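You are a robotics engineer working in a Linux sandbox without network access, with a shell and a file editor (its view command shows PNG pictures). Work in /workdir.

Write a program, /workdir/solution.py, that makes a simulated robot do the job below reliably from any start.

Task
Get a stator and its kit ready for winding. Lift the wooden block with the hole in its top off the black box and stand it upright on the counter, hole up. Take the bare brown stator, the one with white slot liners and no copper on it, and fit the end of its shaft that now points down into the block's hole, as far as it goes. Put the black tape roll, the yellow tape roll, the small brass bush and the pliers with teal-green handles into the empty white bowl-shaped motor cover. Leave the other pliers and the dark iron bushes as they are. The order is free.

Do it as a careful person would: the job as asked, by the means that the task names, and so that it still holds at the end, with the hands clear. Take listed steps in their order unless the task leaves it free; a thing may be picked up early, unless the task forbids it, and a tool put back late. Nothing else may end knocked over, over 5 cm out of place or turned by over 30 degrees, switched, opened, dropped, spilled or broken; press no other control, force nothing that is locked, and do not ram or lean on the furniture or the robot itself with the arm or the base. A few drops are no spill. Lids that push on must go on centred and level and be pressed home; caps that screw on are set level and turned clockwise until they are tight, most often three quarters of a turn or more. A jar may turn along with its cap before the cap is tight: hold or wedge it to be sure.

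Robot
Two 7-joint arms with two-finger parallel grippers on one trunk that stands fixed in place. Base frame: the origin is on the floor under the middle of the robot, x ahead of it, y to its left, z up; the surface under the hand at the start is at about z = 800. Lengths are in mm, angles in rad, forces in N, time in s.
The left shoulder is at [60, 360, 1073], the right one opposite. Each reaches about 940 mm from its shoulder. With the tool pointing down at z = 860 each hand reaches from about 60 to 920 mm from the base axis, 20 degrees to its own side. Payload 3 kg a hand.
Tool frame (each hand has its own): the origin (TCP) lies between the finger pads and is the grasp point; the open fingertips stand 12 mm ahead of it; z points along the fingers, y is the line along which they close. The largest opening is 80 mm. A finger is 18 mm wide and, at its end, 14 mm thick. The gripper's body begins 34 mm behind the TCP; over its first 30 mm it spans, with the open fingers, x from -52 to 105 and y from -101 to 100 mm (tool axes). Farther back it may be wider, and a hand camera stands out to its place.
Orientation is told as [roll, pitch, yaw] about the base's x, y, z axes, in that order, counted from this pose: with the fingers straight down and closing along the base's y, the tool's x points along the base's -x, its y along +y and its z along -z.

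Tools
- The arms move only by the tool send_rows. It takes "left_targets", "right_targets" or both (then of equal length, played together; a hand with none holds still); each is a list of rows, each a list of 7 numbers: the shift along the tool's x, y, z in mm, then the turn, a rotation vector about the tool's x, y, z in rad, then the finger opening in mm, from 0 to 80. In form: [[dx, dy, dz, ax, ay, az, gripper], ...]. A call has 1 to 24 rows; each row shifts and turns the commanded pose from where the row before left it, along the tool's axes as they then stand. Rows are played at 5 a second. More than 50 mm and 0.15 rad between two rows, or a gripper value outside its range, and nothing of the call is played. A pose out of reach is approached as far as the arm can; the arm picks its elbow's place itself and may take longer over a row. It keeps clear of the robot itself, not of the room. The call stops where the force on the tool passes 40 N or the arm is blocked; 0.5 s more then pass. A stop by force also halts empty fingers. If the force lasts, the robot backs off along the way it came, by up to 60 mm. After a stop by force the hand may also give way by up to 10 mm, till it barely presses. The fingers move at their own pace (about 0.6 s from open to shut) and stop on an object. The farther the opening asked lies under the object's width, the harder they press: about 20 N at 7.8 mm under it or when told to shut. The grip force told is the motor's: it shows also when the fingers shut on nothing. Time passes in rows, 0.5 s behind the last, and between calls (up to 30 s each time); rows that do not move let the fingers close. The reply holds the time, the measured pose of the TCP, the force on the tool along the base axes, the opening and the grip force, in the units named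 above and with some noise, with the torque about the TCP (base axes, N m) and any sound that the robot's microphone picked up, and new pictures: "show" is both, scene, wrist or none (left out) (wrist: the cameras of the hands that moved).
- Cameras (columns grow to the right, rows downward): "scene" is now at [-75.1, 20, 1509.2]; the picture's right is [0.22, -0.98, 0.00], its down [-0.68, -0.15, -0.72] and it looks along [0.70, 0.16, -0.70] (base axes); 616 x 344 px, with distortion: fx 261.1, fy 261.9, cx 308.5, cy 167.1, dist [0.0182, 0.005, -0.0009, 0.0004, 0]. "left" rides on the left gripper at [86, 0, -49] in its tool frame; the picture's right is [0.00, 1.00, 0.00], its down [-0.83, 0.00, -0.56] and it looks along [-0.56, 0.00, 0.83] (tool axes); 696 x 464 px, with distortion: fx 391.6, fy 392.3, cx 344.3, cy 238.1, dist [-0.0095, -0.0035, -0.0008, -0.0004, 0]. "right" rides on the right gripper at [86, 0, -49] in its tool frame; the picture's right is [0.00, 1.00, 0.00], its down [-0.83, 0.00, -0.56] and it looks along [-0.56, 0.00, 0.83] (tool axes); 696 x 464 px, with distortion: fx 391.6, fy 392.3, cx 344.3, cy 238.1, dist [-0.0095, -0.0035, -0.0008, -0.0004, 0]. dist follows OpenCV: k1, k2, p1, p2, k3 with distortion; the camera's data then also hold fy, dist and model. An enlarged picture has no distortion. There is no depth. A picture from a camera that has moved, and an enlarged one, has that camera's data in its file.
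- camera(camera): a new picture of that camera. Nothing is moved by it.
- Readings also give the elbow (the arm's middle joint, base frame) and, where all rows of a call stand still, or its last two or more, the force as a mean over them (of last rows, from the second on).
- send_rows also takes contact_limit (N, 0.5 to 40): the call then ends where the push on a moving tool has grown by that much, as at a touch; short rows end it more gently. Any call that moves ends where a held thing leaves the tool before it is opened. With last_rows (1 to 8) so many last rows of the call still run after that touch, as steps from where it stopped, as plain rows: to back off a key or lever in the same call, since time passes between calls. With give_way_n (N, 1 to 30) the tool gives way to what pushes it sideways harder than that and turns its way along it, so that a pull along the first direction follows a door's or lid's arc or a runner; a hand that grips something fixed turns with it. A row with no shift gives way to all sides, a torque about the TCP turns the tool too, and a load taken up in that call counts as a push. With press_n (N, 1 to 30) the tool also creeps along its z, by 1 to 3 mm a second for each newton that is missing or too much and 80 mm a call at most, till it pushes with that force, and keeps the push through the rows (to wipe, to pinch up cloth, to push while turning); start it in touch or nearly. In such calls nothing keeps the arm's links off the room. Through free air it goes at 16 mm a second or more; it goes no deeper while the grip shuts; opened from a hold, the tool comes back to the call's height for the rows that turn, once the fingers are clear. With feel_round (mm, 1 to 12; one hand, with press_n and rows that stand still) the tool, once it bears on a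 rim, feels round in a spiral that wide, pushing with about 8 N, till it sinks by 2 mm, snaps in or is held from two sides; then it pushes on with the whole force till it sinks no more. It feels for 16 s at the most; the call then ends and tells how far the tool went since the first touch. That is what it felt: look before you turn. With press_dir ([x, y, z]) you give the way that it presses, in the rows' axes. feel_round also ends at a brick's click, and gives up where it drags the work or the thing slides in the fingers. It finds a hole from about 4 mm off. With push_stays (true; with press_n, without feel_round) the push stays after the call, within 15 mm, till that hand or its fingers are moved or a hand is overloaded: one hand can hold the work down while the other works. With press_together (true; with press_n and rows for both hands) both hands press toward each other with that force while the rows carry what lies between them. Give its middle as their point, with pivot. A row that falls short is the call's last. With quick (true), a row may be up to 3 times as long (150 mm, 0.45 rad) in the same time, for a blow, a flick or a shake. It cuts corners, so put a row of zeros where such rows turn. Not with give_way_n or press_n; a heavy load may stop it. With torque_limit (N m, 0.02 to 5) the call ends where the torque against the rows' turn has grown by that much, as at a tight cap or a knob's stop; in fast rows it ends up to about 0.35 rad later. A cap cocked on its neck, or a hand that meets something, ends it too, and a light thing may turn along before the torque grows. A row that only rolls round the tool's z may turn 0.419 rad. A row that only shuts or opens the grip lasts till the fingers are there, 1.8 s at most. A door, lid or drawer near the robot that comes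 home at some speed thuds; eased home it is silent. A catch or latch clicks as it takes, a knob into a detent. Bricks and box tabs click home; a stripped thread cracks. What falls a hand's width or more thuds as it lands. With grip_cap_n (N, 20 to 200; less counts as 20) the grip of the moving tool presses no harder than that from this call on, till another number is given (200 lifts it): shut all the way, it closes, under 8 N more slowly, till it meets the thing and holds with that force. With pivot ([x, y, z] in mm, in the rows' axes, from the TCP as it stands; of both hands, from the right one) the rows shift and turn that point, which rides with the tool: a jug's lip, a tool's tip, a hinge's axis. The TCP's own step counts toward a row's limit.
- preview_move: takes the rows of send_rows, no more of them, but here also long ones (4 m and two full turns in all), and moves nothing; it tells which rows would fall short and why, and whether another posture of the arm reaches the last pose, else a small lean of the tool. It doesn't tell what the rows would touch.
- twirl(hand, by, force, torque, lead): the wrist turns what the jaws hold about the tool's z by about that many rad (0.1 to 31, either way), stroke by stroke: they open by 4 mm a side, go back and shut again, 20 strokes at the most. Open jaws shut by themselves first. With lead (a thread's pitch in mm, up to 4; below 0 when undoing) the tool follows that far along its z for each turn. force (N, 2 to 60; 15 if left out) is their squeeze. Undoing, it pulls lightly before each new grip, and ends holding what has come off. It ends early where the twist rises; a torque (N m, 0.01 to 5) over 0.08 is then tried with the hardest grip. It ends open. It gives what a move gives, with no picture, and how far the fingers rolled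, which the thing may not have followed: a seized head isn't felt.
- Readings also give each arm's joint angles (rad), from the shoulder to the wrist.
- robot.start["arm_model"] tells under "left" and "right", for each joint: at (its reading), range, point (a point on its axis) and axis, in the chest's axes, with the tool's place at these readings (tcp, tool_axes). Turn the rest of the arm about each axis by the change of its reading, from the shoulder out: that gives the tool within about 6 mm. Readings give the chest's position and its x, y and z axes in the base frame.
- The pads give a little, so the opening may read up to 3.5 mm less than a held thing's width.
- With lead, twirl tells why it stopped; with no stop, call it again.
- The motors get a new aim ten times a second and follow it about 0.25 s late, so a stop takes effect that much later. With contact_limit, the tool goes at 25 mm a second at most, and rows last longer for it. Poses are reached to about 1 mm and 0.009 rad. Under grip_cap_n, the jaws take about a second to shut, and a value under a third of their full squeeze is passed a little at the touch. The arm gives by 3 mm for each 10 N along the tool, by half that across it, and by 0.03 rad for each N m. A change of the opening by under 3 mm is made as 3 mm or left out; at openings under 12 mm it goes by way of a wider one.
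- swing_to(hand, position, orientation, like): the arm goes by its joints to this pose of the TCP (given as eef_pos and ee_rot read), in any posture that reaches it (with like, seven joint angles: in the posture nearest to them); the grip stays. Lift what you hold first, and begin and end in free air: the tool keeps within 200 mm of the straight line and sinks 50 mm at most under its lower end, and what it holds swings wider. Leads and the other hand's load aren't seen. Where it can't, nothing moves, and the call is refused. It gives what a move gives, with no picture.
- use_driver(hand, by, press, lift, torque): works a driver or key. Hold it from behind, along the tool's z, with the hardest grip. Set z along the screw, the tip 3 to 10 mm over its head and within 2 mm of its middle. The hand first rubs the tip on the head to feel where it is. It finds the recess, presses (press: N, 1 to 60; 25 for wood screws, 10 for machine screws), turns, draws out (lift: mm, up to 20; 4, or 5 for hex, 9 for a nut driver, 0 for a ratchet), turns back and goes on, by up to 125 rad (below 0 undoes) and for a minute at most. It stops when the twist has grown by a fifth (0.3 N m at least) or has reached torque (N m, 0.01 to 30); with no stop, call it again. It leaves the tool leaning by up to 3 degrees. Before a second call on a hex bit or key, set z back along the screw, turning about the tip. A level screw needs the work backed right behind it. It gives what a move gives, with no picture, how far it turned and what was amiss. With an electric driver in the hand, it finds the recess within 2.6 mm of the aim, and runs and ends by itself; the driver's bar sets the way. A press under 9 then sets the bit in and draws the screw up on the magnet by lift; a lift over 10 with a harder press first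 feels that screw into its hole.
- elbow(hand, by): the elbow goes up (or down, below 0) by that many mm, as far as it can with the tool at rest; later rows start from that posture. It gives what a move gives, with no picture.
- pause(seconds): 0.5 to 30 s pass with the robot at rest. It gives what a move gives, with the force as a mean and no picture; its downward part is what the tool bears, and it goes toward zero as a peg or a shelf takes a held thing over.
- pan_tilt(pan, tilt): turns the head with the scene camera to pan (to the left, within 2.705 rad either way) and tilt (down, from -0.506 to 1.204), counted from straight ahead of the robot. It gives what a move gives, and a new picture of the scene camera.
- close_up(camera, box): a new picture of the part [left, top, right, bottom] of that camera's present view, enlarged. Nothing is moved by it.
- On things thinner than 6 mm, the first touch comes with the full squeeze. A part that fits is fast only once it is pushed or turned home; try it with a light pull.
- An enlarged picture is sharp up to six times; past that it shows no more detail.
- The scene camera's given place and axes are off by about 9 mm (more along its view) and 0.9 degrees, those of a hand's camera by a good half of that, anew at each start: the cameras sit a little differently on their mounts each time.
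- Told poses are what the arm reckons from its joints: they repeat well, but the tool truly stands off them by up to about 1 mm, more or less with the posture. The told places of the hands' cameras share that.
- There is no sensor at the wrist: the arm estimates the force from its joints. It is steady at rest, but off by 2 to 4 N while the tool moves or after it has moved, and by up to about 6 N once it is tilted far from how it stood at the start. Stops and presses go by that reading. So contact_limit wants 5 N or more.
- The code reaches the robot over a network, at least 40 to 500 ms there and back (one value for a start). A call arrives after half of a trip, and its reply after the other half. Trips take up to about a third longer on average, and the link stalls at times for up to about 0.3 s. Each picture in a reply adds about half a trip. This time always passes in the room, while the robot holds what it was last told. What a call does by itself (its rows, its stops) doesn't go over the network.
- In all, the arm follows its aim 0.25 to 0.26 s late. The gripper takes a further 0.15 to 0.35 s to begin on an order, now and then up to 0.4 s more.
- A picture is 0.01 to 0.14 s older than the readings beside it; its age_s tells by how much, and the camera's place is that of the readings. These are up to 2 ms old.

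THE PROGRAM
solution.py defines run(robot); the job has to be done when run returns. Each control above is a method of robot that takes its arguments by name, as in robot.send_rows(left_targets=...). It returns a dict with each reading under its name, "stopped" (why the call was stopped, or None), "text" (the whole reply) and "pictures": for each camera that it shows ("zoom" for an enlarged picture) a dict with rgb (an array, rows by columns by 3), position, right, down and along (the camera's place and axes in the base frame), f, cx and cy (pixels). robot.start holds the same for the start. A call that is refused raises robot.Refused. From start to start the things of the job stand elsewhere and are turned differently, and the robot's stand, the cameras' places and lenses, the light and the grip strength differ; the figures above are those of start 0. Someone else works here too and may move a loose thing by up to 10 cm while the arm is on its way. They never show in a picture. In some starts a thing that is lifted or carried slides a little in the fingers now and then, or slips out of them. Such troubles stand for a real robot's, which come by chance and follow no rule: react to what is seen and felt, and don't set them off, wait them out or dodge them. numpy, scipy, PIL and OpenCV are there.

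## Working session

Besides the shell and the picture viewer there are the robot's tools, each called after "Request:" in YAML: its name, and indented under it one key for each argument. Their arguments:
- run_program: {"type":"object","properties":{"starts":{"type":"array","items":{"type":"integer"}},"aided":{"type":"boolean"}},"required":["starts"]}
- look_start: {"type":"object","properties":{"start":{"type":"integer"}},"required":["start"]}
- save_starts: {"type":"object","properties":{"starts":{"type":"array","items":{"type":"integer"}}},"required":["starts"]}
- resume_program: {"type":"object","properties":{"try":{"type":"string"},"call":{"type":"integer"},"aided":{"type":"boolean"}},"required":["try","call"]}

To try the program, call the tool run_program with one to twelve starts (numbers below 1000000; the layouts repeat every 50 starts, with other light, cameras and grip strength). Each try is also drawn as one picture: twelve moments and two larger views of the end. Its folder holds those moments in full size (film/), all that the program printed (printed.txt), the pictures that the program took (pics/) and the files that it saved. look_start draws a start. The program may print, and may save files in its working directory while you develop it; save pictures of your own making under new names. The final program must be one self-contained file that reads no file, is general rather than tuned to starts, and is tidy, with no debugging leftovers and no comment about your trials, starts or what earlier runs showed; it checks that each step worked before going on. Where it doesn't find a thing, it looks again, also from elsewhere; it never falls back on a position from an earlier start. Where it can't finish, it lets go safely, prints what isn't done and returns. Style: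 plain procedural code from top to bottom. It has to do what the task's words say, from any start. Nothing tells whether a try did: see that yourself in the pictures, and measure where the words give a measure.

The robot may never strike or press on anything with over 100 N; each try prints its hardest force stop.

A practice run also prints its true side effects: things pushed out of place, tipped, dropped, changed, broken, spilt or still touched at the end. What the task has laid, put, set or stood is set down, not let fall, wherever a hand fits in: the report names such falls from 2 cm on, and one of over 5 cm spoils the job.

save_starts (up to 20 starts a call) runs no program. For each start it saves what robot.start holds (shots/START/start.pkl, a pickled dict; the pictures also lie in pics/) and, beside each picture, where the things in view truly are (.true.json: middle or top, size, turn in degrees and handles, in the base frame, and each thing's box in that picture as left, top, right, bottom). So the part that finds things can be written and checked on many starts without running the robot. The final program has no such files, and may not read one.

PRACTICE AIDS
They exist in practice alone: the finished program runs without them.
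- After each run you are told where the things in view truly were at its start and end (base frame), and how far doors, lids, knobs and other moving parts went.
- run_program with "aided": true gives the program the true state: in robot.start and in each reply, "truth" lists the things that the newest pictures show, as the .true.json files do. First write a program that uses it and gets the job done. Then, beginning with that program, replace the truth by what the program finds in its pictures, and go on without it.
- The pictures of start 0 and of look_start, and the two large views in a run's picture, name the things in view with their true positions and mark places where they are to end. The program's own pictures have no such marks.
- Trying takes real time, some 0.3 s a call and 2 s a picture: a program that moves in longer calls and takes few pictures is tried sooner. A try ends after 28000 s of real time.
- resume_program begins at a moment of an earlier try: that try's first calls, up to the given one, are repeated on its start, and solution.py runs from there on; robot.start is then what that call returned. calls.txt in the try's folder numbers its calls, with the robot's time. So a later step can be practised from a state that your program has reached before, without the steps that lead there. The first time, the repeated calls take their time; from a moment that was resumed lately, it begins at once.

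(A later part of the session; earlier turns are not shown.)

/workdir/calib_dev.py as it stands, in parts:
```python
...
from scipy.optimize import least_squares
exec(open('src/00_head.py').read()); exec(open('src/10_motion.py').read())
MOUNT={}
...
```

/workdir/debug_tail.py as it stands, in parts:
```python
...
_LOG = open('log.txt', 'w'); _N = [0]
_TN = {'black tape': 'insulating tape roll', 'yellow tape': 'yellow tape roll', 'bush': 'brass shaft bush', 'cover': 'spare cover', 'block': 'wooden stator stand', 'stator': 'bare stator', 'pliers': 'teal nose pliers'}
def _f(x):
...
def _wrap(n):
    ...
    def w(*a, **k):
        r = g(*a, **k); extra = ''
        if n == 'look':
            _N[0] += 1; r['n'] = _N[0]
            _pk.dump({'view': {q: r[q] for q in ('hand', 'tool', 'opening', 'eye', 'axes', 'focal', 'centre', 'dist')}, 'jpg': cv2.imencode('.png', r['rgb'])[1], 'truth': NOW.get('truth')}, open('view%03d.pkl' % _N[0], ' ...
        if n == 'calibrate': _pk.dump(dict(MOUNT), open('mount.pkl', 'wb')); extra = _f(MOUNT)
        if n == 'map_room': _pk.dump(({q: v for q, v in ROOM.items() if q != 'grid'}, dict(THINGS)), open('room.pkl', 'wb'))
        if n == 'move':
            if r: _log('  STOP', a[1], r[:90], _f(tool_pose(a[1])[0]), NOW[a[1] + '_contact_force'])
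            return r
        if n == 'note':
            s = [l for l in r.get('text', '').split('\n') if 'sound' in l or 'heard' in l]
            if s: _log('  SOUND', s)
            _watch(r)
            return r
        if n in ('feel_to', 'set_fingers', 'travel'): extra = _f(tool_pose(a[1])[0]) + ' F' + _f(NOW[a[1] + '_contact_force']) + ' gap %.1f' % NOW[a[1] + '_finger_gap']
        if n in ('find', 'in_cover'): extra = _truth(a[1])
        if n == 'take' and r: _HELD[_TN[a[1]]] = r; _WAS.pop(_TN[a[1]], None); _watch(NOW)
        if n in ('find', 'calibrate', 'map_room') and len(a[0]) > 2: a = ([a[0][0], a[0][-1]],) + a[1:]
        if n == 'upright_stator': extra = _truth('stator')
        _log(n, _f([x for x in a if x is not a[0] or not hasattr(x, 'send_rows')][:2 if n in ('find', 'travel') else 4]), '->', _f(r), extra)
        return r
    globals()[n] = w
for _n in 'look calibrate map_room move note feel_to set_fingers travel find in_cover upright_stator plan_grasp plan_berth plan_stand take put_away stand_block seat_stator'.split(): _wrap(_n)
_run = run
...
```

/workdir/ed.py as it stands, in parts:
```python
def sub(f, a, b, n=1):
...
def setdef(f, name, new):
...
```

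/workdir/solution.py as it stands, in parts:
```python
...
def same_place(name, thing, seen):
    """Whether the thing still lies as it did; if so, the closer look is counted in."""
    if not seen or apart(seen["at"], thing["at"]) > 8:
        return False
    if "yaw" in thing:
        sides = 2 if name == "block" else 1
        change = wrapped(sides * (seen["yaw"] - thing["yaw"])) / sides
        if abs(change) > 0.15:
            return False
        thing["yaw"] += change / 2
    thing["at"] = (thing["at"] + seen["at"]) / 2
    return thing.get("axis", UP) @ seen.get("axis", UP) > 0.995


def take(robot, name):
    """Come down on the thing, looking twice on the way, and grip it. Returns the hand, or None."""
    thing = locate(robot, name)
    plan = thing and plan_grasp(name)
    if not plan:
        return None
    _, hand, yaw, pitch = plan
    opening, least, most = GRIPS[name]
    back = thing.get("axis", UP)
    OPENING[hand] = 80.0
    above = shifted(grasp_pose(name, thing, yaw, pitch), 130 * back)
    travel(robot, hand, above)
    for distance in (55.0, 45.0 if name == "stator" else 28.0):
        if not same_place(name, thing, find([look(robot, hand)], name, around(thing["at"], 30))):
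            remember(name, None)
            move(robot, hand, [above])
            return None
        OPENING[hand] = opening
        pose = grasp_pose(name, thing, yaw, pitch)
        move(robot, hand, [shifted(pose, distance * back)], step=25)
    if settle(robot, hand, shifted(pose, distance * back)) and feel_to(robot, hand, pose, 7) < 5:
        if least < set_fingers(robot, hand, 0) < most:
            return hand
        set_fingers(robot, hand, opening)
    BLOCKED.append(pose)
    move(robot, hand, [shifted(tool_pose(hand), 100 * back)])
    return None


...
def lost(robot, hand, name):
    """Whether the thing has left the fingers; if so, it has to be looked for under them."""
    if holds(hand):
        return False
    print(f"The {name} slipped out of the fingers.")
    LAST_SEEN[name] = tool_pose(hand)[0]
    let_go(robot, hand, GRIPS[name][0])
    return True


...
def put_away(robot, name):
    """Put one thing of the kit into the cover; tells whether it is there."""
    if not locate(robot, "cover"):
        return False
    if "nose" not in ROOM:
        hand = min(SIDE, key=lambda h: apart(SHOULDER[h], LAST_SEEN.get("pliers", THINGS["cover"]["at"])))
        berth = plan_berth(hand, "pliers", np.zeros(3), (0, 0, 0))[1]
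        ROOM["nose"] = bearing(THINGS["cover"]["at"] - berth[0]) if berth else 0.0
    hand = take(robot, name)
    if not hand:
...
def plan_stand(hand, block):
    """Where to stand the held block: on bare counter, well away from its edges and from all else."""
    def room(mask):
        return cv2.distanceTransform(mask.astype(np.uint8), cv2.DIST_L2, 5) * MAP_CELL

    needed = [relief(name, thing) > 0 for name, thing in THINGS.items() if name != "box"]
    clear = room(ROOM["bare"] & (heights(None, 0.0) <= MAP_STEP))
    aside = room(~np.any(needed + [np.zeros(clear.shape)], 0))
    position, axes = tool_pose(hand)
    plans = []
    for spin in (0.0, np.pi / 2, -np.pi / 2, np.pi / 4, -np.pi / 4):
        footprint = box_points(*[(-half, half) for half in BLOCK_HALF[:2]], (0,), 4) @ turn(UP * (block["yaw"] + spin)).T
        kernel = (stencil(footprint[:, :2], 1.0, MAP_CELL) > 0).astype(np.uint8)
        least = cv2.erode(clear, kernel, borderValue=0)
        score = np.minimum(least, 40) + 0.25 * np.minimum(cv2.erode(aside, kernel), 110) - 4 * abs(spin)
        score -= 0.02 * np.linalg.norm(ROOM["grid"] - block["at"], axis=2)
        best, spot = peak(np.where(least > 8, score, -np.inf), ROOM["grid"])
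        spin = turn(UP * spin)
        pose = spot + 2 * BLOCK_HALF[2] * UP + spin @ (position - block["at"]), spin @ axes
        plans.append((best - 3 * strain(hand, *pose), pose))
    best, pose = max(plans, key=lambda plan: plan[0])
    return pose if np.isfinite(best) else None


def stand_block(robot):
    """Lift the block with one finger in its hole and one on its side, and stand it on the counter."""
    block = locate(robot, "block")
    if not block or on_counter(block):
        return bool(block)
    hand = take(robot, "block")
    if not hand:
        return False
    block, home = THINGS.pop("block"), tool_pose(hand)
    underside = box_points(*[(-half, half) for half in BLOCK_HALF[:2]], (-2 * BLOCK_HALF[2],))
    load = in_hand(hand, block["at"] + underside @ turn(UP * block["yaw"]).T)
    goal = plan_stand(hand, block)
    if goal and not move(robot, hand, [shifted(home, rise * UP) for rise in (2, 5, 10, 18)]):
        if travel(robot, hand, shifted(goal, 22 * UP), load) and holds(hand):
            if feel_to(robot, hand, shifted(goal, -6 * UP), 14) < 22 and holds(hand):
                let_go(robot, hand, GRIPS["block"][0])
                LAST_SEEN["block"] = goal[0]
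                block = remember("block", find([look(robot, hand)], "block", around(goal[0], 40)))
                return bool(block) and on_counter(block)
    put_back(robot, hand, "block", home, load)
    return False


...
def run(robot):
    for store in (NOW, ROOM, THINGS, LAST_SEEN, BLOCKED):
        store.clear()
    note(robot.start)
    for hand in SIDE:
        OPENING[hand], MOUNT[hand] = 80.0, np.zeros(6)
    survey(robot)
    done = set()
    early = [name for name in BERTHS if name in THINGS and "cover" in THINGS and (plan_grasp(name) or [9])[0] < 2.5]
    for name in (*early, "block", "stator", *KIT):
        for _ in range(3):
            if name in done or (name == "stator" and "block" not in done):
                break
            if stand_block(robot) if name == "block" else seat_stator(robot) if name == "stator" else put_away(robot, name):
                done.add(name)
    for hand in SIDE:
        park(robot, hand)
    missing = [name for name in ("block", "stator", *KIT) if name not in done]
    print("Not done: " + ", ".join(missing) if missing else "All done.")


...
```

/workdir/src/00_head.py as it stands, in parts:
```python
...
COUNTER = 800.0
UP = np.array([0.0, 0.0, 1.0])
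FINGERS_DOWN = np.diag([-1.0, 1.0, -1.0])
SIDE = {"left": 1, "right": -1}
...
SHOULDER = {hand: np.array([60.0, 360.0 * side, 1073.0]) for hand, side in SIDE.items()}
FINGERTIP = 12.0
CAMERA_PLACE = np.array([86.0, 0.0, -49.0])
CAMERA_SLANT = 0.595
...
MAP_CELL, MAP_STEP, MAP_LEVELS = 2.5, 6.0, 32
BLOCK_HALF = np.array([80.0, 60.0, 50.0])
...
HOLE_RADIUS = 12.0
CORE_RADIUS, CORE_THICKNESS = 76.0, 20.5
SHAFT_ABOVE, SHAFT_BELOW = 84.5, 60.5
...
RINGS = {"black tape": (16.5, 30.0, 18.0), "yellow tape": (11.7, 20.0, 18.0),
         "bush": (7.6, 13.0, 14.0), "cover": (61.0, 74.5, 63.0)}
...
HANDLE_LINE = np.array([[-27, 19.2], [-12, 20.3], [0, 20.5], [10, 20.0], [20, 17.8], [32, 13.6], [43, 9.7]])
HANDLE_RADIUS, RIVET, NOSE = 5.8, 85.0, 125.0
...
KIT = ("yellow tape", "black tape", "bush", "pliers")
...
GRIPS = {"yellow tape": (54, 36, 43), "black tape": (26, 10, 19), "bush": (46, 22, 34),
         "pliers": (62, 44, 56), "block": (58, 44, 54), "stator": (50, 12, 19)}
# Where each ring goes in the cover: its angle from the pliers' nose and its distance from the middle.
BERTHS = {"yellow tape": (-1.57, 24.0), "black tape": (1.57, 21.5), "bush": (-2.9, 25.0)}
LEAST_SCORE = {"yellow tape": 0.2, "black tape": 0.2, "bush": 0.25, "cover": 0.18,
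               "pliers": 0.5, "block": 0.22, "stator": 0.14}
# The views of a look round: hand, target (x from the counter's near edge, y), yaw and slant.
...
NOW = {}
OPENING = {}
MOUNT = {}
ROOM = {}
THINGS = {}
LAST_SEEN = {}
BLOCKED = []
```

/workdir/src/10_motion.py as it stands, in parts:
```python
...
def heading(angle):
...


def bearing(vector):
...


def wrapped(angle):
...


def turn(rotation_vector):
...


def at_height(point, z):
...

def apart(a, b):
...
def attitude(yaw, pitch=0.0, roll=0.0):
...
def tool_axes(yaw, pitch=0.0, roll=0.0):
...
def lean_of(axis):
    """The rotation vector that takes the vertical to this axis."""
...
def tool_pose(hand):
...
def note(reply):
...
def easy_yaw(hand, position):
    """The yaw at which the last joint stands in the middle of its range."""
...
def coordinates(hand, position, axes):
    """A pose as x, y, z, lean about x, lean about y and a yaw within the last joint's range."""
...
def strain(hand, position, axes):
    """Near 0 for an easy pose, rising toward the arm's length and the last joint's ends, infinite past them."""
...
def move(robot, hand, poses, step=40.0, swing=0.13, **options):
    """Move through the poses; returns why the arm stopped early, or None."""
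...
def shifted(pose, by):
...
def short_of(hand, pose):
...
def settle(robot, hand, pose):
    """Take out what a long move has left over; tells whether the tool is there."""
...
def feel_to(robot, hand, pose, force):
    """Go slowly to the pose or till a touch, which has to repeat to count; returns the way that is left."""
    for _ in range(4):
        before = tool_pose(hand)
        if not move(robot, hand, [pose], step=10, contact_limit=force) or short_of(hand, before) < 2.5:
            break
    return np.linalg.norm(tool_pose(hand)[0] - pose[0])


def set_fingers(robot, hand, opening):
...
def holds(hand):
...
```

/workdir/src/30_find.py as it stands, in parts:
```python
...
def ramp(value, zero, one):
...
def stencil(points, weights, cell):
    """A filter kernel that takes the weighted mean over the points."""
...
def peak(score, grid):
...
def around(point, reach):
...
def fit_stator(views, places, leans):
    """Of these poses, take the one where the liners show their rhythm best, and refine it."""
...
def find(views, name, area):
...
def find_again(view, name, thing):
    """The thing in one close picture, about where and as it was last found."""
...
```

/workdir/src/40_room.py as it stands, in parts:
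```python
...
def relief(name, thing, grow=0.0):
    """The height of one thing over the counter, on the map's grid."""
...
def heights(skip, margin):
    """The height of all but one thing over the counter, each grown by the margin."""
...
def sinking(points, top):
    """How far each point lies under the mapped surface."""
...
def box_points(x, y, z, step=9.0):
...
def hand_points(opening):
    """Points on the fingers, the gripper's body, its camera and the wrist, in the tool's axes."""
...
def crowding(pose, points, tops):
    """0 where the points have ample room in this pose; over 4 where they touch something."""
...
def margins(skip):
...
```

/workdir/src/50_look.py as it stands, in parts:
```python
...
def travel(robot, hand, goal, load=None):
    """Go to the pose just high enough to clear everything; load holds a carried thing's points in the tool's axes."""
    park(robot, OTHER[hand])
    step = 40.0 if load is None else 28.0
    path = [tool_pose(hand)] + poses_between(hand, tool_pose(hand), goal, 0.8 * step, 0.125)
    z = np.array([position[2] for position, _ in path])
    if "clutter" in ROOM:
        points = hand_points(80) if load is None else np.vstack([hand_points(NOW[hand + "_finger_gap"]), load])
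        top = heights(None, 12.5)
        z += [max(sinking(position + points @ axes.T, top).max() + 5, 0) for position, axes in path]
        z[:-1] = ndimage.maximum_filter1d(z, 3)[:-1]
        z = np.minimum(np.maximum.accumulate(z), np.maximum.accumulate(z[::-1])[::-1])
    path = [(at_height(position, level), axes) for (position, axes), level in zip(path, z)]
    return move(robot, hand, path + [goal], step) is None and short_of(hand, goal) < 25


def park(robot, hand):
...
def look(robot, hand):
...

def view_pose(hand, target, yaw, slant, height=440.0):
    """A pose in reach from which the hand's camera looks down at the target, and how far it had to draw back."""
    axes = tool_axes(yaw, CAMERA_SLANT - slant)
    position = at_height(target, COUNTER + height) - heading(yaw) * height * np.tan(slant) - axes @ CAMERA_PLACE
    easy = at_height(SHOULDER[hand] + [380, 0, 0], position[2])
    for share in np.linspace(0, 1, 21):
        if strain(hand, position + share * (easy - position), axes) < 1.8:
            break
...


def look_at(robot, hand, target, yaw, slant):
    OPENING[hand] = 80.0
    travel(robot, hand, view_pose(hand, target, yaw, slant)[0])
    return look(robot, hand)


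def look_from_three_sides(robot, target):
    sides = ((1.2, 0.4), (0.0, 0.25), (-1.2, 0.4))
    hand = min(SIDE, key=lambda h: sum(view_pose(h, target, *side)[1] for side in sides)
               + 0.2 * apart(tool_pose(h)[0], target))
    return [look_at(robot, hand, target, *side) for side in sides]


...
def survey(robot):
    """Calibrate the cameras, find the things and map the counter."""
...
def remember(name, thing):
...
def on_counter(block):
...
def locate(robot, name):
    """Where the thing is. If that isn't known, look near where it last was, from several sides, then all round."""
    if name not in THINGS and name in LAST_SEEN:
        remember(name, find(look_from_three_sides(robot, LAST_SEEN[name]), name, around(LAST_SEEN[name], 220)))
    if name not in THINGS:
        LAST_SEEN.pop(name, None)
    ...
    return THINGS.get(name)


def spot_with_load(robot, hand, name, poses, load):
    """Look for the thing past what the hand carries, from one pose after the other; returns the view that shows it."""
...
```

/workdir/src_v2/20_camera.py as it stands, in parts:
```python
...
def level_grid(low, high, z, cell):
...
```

```bash
cd /workdir && cat > src/60_job.py <<'E'
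# ---------------------------------------------------------------- taking hold and letting go

def finger_opening(name, thing):
    return min(GRIPS[name][0] + RIVET * max(thing.get("spread", 0) - 0.03, 0), 80)


def grasp_pose(name, thing, yaw, pitch):
    """The tool's pose on the thing. For the block and the pliers, yaw counts from their own."""
    position, axes = thing["at"] - 9 * UP, tool_axes(yaw, pitch)
    if name == "stator":
        return thing["at"] + (SHAFT_ABOVE - 29) * thing["axis"], turn(lean_of(thing["axis"])) @ axes
    if name == "block":
        axes = tool_axes(thing["yaw"] + yaw)
        return position + np.sign(pitch) * axes[:, 1] * (BLOCK_HALF[1] + HOLE_RADIUS) / 2, axes
    if name == "black tape":
        position -= axes[:, 1] * BERTHS[name][1]
    if name == "pliers":
        lie = attitude(thing["yaw"], thing["pitch"] * ramp(thing["at"][2] - COUNTER, 15, 35), 0.15 * thing["roll"])
        position, axes = thing["at"] + 36 * ramp(thing["spread"], 0.2, 0.4) * lie[:, 0], lie @ axes
    tip = np.abs(axes[2]) @ [9, finger_opening(name, thing) / 2 + 14, FINGERTIP]
    return at_height(position, max(position[2], COUNTER + tip + (0 if name == "pliers" else 2))), axes


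def tried_before(pose):
    return sum(apart(position, pose[0]) < 15 and np.trace(axes.T @ pose[1]) > 2.7 for position, axes in BLOCKED)


def plan_grasp(name):
    """The crowding, hand, yaw and pitch of the easiest way to take the thing."""
    thing = THINGS[name]
    yaws = (0.0, np.pi) if "yaw" in thing else np.arange(-np.pi, np.pi, np.pi / 12)
    pitches = {"block": (-0.01, 0.01), "stator": (0.0,)}.get(name, (0.0, -0.15, 0.15, -0.3, 0.3))
    points, tops = hand_points(finger_opening(name, thing)), margins(name)
    line_of_sight = np.linspace(0.2, 1, 15)[:, None] * (CAMERA_PLACE - [0, 0, 55])
    plans = []
    for hand in SIDE:
        onward = 0.0
        if name in KIT:
            onward = 0.003 * apart(THINGS["cover"]["at"], SHOULDER[hand])
        if name == "stator":
            onward = strain(hand, THINGS["block"]["at"] + 160 * UP, tool_axes(easy_yaw(hand, THINGS["block"]["at"])))
        for yaw, pitch in itertools.product(yaws, pitches):
            pose = grasp_pose(name, thing, yaw, pitch)
            cost = onward + strain(hand, *pose) / 2 + strain(hand, *shifted(pose, 130 * UP)) / 2
            cost += 3 * abs(pitch) + (name == "pliers") * (5 * (yaw > 0) + 25 * abs(pitch)) + 3 * tried_before(pose)
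            if np.isfinite(cost):
                tight = crowding(pose, points, tops)
                hidden = sinking(pose[0] + line_of_sight @ pose[1].T, tops[1]).max() > 0
                plans.append((cost + tight + hidden, tight, hand, yaw, pitch))
    return min(plans)[1:] if plans else None


def same_place(name, thing, seen):
    """Whether the thing still lies as it did; if so, the closer look is counted in."""
    if not seen or apart(seen["at"], thing["at"]) > 8:
        return False
    if "yaw" in thing:
        sides = 2 if name == "block" else 1
        change = wrapped(sides * (seen["yaw"] - thing["yaw"])) / sides
        if abs(change) > 0.15:
            return False
        thing["yaw"] += change / 2
    thing["at"] = (thing["at"] + seen["at"]) / 2
    return thing.get("axis", UP) @ seen.get("axis", UP) > 0.995


def grip(robot, hand, name, pose):
    """Go down to the pose and shut the fingers; tells whether they hold something of the right width."""
    _, least, most = GRIPS[name]
    return feel_to(robot, hand, pose, 7) < 8 and least < set_fingers(robot, hand, 0) < most


def grip_flat(robot, hand, pliers, yaw, pitch):
    """Draw pliers off what one of their handles lies on, if there is room, and grip them anew, lying flat."""
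    if abs(pliers["roll"]) < 0.15 or pliers["at"][2] > COUNTER + 22:
        return True
    aside = -np.sign(pliers["roll"]) * 35 * heading(pliers["yaw"] + np.pi / 2)
    flat = dict(pliers, at=at_height(pliers["at"] + aside, COUNTER + HANDLE_RADIUS), pitch=0, roll=0, spread=0)
    pose, top = grasp_pose("pliers", flat, yaw, pitch), heights("pliers", 0)
    points = np.vstack([pose[0] + hand_points(GRIPS["pliers"][0]) @ pose[1].T, flat["at"] + NOSE * heading(flat["yaw"])])
    if sinking(points, top).max() > MAP_STEP + 1:
        return True
    held = tool_pose(hand)
    move(robot, hand, [shifted(held, 2 * UP), shifted(held, 2 * UP + aside)], step=10)
    pliers.update(flat)
    set_fingers(robot, hand, GRIPS["pliers"][0])
    return grip(robot, hand, "pliers", shifted(pose, -0.5 * UP))


def take(robot, name):
    """Come down on the thing, looking twice on the way, and grip it. Returns the hand, or None."""
    thing = locate(robot, name)
    plan = thing and plan_grasp(name)
    if not plan:
        return None
    _, hand, yaw, pitch = plan
    opening, back = finger_opening(name, thing), thing.get("axis", UP)
    OPENING[hand] = 80.0
    above = shifted(grasp_pose(name, thing, yaw, pitch), 130 * back)
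    travel(robot, hand, above)
    for distance in (55.0, 45.0 if name == "stator" else 28.0):
        if not same_place(name, thing, find_again(look(robot, hand), name, thing)) and not thing.get("unmoved"):
            break
        OPENING[hand] = opening
        pose = grasp_pose(name, thing, yaw, pitch)
        move(robot, hand, [shifted(pose, distance * back)], step=25)
    else:
        if settle(robot, hand, shifted(pose, distance * back)) and grip(robot, hand, name, pose):
            if name != "pliers" or grip_flat(robot, hand, thing, yaw, pitch):
                return hand
        set_fingers(robot, hand, opening)
        BLOCKED.append(pose)
    move(robot, hand, [shifted(tool_pose(hand), 40 * back), above])
    remember(name, None)
    return None


def in_hand(hand, points):
    position, axes = tool_pose(hand)
    return (np.asarray(points) - position) @ axes


def let_go(robot, hand, opening):
    set_fingers(robot, hand, opening)
    pose = tool_pose(hand)
    move(robot, hand, [shifted(pose, -way * pose[1][:, 2]) for way in (8, 20, 40, 110)])


def put_back(robot, hand, name, home, load, tipping=()):
    """Set the thing down where it was taken. If it has left the fingers, it is to be looked for under them."""
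    if holds(hand):
        travel(robot, hand, shifted(home, 30 * UP), load)
    if holds(hand):
        feel_to(robot, hand, home, 14)
        move(robot, hand, [shifted(pose, tool_pose(hand)[0] - home[0]) for pose in tipping])
    else:
        print(f"The {name} slipped out of the fingers.")
    LAST_SEEN[name] = tool_pose(hand)[0]
    let_go(robot, hand, GRIPS[name][0])


# ---------------------------------------------------------------- the kit

def plan_berth(hand, name, middle, lie):
    """The best pose in which to let go inside the cover; middle and lie place the thing in the tool's axes."""
    cover = THINGS["cover"]["at"]
    points, tops = hand_points(GRIPS[name][2]), margins("cover")
    rim = relief("cover", THINGS["cover"])
    tilts = (0.42, 0.3, 0.52, 0.2) if name == "pliers" else (0.0, -0.15, 0.15, -0.3, 0.3, 0.45)
    plans = []
    for yaw, tilt in itertools.product(np.arange(-np.pi, np.pi, np.pi / 18), tilts):
        axes = attitude(yaw, tilt) @ lie.T
        if name == "pliers":
            place = cover + 8 * UP + heading(yaw) * (47 - NOSE * np.cos(tilt))
            cost = 6 * abs(tilt - 0.42) + 1 - np.cos(yaw - ROOM.get("nose", yaw))
        else:
            angle, out = BERTHS[name]
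            wanted = heading(ROOM["nose"] + angle)
            way = axes[:, 1] if name == "black tape" else heading(yaw) * np.sign(heading(yaw) @ wanted + 1e-6)
            place = at_height(cover + out * way, COUNTER + 32)
            cost = 2 * np.arccos(-axes[2, 2].clip(-1)) + abs(tilt) + 2 * (1 - way @ wanted)
        pose = place - axes @ middle, axes
        cost += strain(hand, *pose) / 2 + strain(hand, *shifted(pose, 80 * UP)) / 2 + 5 * tried_before(pose)
        if np.isfinite(cost):
            cost += 0.2 * max(sinking(pose[0] + points @ axes.T, rim).max(), 0)
            plans.append((cost + crowding(pose, points, tops) / 2, pose))
    return min(plans, key=lambda plan: plan[0])[1] if plans else None


def lookouts_over(hand, berth):
    """Poses near the berth, one over the other, from which the hand's camera sees the cover."""
    cover, yaw = THINGS["cover"]["at"], coordinates(hand, *berth)[5]
    poses = []
    for rise, ahead in ((60, 5), (190, 70)):
        position = at_height((berth[0] + cover) / 2 + ahead * heading(yaw), cover[2] + rise)
        poses.append(within_reach(hand, position, tool_axes(yaw)))
    return poses


def let_go_in_cover(robot, hand, name):
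    """Open bit by bit while rising. The black roll has a finger in its hole: feel that it doesn't hang there."""
    pose, gap = tool_pose(hand), max(NOW[hand + "_finger_gap"], GRIPS[name][1])
    for extra in (7, 10, 13):
        set_fingers(robot, hand, gap + extra)
        move(robot, hand, [shifted(pose, 6 * UP)])
        set_fingers(robot, hand, gap + extra + 8)
        move(robot, hand, [shifted(pose, 32 * UP)], step=10)
        if name != "black tape" or set_fingers(robot, hand, 0) < 4:
            break
        feel_to(robot, hand, pose, 6)
    let_go(robot, hand, gap + 18)


def lies_in_cover(robot, hand, name, place):
    """Whether the thing that was let go at this place is inside the cover."""
    cover = remember("cover", find([look(robot, hand)], "cover", around(THINGS["cover"]["at"], 110)))
    cover = cover or locate(robot, "cover")
    LAST_SEEN[name] = place
    if cover and name == "pliers":
        pliers = locate(robot, name)
        if not pliers:
            return False
        place = pliers["at"] + attitude(pliers["yaw"], pliers["pitch"])[:, 0] * (NOSE + HANDLE_LINE[0, 0]) / 2
    return bool(cover) and apart(place, cover["at"]) < 50 and place[2] < cover["at"][2] + 5


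def put_away(robot, name):
    """Put one thing of the kit into the cover; tells whether it is there."""
    if not locate(robot, "cover"):
        return False
    if "nose" not in ROOM:
        hand = min(SIDE, key=lambda h: apart(SHOULDER[h], LAST_SEEN.get("pliers", THINGS["cover"]["at"])))
        berth = plan_berth(hand, "pliers", np.zeros(3), FINGERS_DOWN)
        ROOM["nose"] = bearing(THINGS["cover"]["at"] - berth[0]) if berth else 0.0
    hand = take(robot, name)
    if not hand:
        return False
    thing, home = THINGS.pop(name), tool_pose(hand)
    if name == "pliers":
        lie = attitude(thing["yaw"], thing["pitch"], thing["roll"] / 2)
        centre, underside = thing["at"], box_points((HANDLE_LINE[0, 0], NOSE), (-26, 26), (-14,))
    else:
        outer, height = RINGS[name][1:]
        lie = attitude(coordinates(hand, *home)[5])
        centre, underside = thing["at"] - height / 2 * UP, box_points((-outer, outer), (-outer, outer), (-height,))
    load, middle = in_hand(hand, centre + underside @ lie.T), in_hand(hand, centre)
    for _ in range(4):
        cover = THINGS["cover"]["at"]
        berth = holds(hand) and plan_berth(hand, name, middle, home[1].T @ lie)
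        if not berth or not spot_with_load(robot, hand, "cover", lookouts_over(hand, berth), load):
            break
        if apart(THINGS["cover"]["at"], cover) > 8:
            continue
        berth = shifted(berth, THINGS["cover"]["at"] - cover)
        if not move(robot, hand, [shifted(berth, 42 * UP)], step=25):
            if feel_to(robot, hand, shifted(berth, -12 * UP), 6) < 42:
                position, axes = tool_pose(hand)
                let_go_in_cover(robot, hand, name)
                return lies_in_cover(robot, hand, name, position + axes @ middle)
        BLOCKED.append(berth)
    put_back(robot, hand, name, home, load)
    return False


# ---------------------------------------------------------------- the block

def plan_stand(hand, block):
    """Where to stand the held block: on bare counter, well away from its edges and from all else."""
    def room(mask):
        return cv2.distanceTransform(mask.astype(np.uint8), cv2.DIST_L2, 5) * MAP_CELL

    needed = [relief(name, thing) > 0 for name, thing in THINGS.items() if name != "box"]
    clear = room(ROOM["bare"] & (heights(None, 0.0) <= MAP_STEP))
    aside = room(~np.any(needed + [np.zeros(clear.shape)], 0))
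    position, axes = tool_pose(hand)
    plans = []
    for spin in (0.0, np.pi / 2, -np.pi / 2, np.pi / 4, -np.pi / 4):
        footprint = box_points(*[(-half, half) for half in BLOCK_HALF[:2]], (0,), 4) @ attitude(block["yaw"] + spin).T
        kernel = (stencil(footprint[:, :2], 1.0, MAP_CELL) > 0).astype(np.uint8)
        least = cv2.erode(clear, kernel, borderValue=0)
        score = np.minimum(least, 40) + 0.25 * np.minimum(cv2.erode(aside, kernel), 110) - 4 * abs(spin)
        score -= 0.02 * np.linalg.norm(ROOM["grid"] - block["at"], axis=2)
        best, spot = peak(np.where(least > 8, score, -np.inf), ROOM["grid"])
        pose = spot + 2 * BLOCK_HALF[2] * UP + attitude(spin) @ (position - block["at"]), attitude(spin) @ axes
        plans.append((best - 3 * strain(hand, *pose), pose))
    best, pose = max(plans, key=lambda plan: plan[0])
    return pose if np.isfinite(best) else None


def stand_block(robot):
    """Lift the block with one finger in its hole and one on its side, and stand it on the counter."""
    block = locate(robot, "block")
    if not block or on_counter(block):
        return bool(block)
    hand = take(robot, "block")
    if not hand:
        return False
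    block, home = THINGS.pop("block"), tool_pose(hand)
    underside = box_points(*[(-half, half) for half in BLOCK_HALF[:2]], (-2 * BLOCK_HALF[2],))
    load = in_hand(hand, block["at"] + underside @ attitude(block["yaw"]).T)
    goal = plan_stand(hand, block)
    if goal and travel(robot, hand, shifted(goal, 22 * UP), load) and holds(hand):
        if feel_to(robot, hand, shifted(goal, -6 * UP), 14) < 24:
            let_go(robot, hand, GRIPS["block"][0])
            LAST_SEEN["block"] = goal[0]
            block = remember("block", find([look(robot, hand)], "block", around(goal[0], 40)))
            return bool(block) and on_counter(block)
    put_back(robot, hand, "block", home, load)
    return False


# ---------------------------------------------------------------- the stator

def upright_stator(view, near):
    """The stator where it hangs or stands about upright, the middle of its upper face at or under that point."""
    places = np.concatenate([level_grid(*around(near, 13), near[2] + dz, 2.5).reshape(-1, 3) for dz in (4, -4, -12, -20)])
    stator = fit_stator([view], places, [np.zeros(3)])
    return stator if stator["score"] > LEAST_SCORE["stator"] else None


def seen_seated(robot, hand, block):
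    """The stator, if the hand's camera shows its shaft so far in the hole that its core rests on the block."""
    stator = upright_stator(look(robot, hand), block["at"] + (CORE_THICKNESS + 12) * UP)
    if stator and apart(stator["at"], block["at"]) < HOLE_RADIUS and stator["axis"][2] > 0.99:
        if abs(stator["at"][2] - block["at"][2] - CORE_THICKNESS) < 5:
            return stator
    return None


def lookouts_beside(hand, toward, hang):
    """Poses on one side of the block from which the camera sees its hole past the hanging stator."""
    hole = THINGS["block"]["at"]
    way, middle = bearing(toward - hole), easy_yaw(hand, hole)
    yaw = middle + min((wrapped(way + side * 1.3 - middle) for side in (-1, 1)), key=abs)
    return [(hole + (hang + 40) * UP + out * heading(way), tool_axes(yaw)) for out in (145, 205, 85)]


def seat_stator(robot):
    """Take the stator by its upper shaft, raise it on its lower end, and sink that into the hole as far as it goes."""
    hand = locate(robot, "block") and take(robot, "stator")
    if not hand:
        return False
    stator, (position, axes) = THINGS.pop("stator"), tool_pose(hand)
    end = stator["at"] - SHAFT_BELOW * stator["axis"]
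    face = in_hand(hand, stator["at"])
    swings = [turn(-share * lean_of(stator["axis"])) for share in np.linspace(0, 1, 11)]
    raising = [(end + swing @ (position - end), swing @ axes) for swing in swings]
    core = box_points((-CORE_RADIUS, CORE_RADIUS), (-CORE_RADIUS, CORE_RADIUS), (0, CORE_THICKNESS + 10))
    load = face + np.vstack([core[np.hypot(*core.T[:2]) < CORE_RADIUS + 3], [0, 0, SHAFT_BELOW + 15]])
    move(robot, hand, raising[1:])
    for _ in range(4):
        lookouts = lookouts_beside(hand, end, face[2] + SHAFT_BELOW)
        view = holds(hand) and spot_with_load(robot, hand, "block", lookouts, load)
        held = view and upright_stator(view, view["tool"][0] + view["tool"][1] @ face)
        if not held:
            break
        block, face = THINGS["block"], in_hand(hand, held["at"])
        axes = turn(-lean_of(held["axis"])) @ tool_pose(hand)[1]
        mouth = block["at"] + SHAFT_BELOW * UP - axes @ face, axes
        move(robot, hand, [shifted(mouth, 25 * UP)], step=20)
        if holds(hand) and settle(robot, hand, shifted(mouth, 25 * UP)):
            feel_to(robot, hand, shifted(mouth, -SHAFT_BELOW * UP), 14)
            if seen_seated(robot, hand, block):
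                let_go(robot, hand, GRIPS["stator"][0])
                LAST_SEEN["stator"] = block["at"]
                return bool(remember("stator", seen_seated(robot, hand, block)))
        if holds(hand):
            move(robot, hand, [shifted(mouth, 40 * UP)], step=15)
    put_back(robot, hand, "stator", raising[-1], load, raising[-2::-1])
    return False


# ---------------------------------------------------------------- the job

def do_step(robot, name):
    """Try one step until it has worked, or until its thing is nowhere to be found."""
    for _ in range(7):
        if stand_block(robot) if name == "block" else seat_stator(robot) if name == "stator" else put_away(robot, name):
            return True
        if name not in LAST_SEEN or (name in KIT and "cover" not in LAST_SEEN):
            break
    return False


def run(robot):
    for store in (NOW, ROOM, THINGS, LAST_SEEN, BLOCKED):
        store.clear()
    note(robot.start)
    for hand in SIDE:
        OPENING[hand], MOUNT[hand] = 80.0, np.zeros(6)
    survey(robot)
    done = set()
    early = [name for name in BERTHS if name in THINGS and "cover" in THINGS and (plan_grasp(name) or [9])[0] < 2.5]
    for name in (*early, "block", "stator", *KIT):
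        if name not in done and (name != "stator" or "block" in done) and do_step(robot, name):
            done.add(name)
    for hand in SIDE:
        park(robot, hand)
    missing = [name for name in ("block", "stator", *KIT) if name not in done]
    print("Not done: " + ", ".join(missing) if missing else "All done.")
E
python3 - <<'E'
from ed import *
sub('00_head.py','"bush": (-2.9, 25.0)','"bush": (-2.9, 31.0)')
sub('00_head.py','"pliers": 0.5,','"pliers": 0.45,')
sub('10_motion.py','''        if not move(robot, hand, [pose], step=10, contact_limit=force) or short_of(hand, before) < 2.5:
''','''        stop = move(robot, hand, [pose], step=10, contact_limit=force)
        if not stop or "left the tool" in stop or short_of(hand, before) < 2.5:
''')
setdef('50_look.py','view_pose','''
def within_reach(hand, position, axes):
    """The pose, drawn as far toward the arm's easy range as it has to be."""
    easy = at_height(SHOULDER[hand] + [380, 0, 0], position[2])
    for place in np.linspace(position, easy, 31):
        if strain(hand, place, axes) < 1.8:
            break
    return place, axes


def view_pose(target, yaw, slant, height=440.0):
    """The pose from which a hand's camera looks down at the target."""
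    axes = tool_axes(yaw, CAMERA_SLANT - slant)
    return at_height(target, COUNTER + height) - heading(yaw) * height * np.tan(slant) - axes @ CAMERA_PLACE, axes
''')
sub('50_look.py','travel(robot, hand, view_pose(hand, target, yaw, slant)[0])','travel(robot, hand, within_reach(hand, *view_pose(target, yaw, slant)))')
sub('50_look.py','''    hand = min(SIDE, key=lambda h: sum(view_pose(h, target, *side)[1] for side in sides)
               + 0.2 * apart(tool_pose(h)[0], target))
    return [look_at(robot, hand, target, *side) for side in sides]
''','''    hand = min(SIDE, key=lambda h: apart(SHOULDER[h], target) + 0.3 * apart(tool_pose(h)[0], target))
    return [look_at(robot, hand, target, yaw, slant) for yaw, slant in ((1.2, 0.4), (0.0, 0.25), (-1.2, 0.4))]
''')
sub('50_look.py','''    sides = ((1.2, 0.4), (0.0, 0.25), (-1.2, 0.4))
''','')
sub('50_look.py','''        remember(name, find(look_from_three_sides(robot, LAST_SEEN[name]), name, around(LAST_SEEN[name], 220)))
''','''        last = LAST_SEEN[name]
        if remember(name, find(look_from_three_sides(robot, last), name, around(last, 220))):
            THINGS[name]["unmoved"] = apart(THINGS[name]["at"], last) < 4
''')
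sub('50_look.py','''    path = [(at_height(position, level), axes) for (position, axes), level in zip(path, z)]
    return move(robot, hand, path + [goal], step) is None''','''    easing = [shifted(path[0], rise * UP) for rise in (2, 6, 14) if load is not None and rise < z[0] - path[0][0][2]]
    path = [(at_height(position, level), axes) for (position, axes), level in zip(path, z)]
    return move(robot, hand, easing + path + [goal], step) is None''')
sub('50_look.py','''        top = heights(None, 12.5)
''','''        top = np.maximum(heights(None, 12.5), 20)
''')
sub('/workdir/debug_tail.py','find in_cover upright_stator','find find_again grip_flat lies_in_cover upright_stator')
sub('/workdir/debug_tail.py',"if n in ('find', 'in_cover')","if n in ('find', 'find_again')")
sub('/workdir/debug_tail.py',"[:2 if n in ('find', 'travel') else 4]","[:2 if n in ('find', 'travel', 'find_again', 'plan_berth') else 1 if n == 'grip_flat' else 4]")
E
./build.sh
```

```text
(no output)
```

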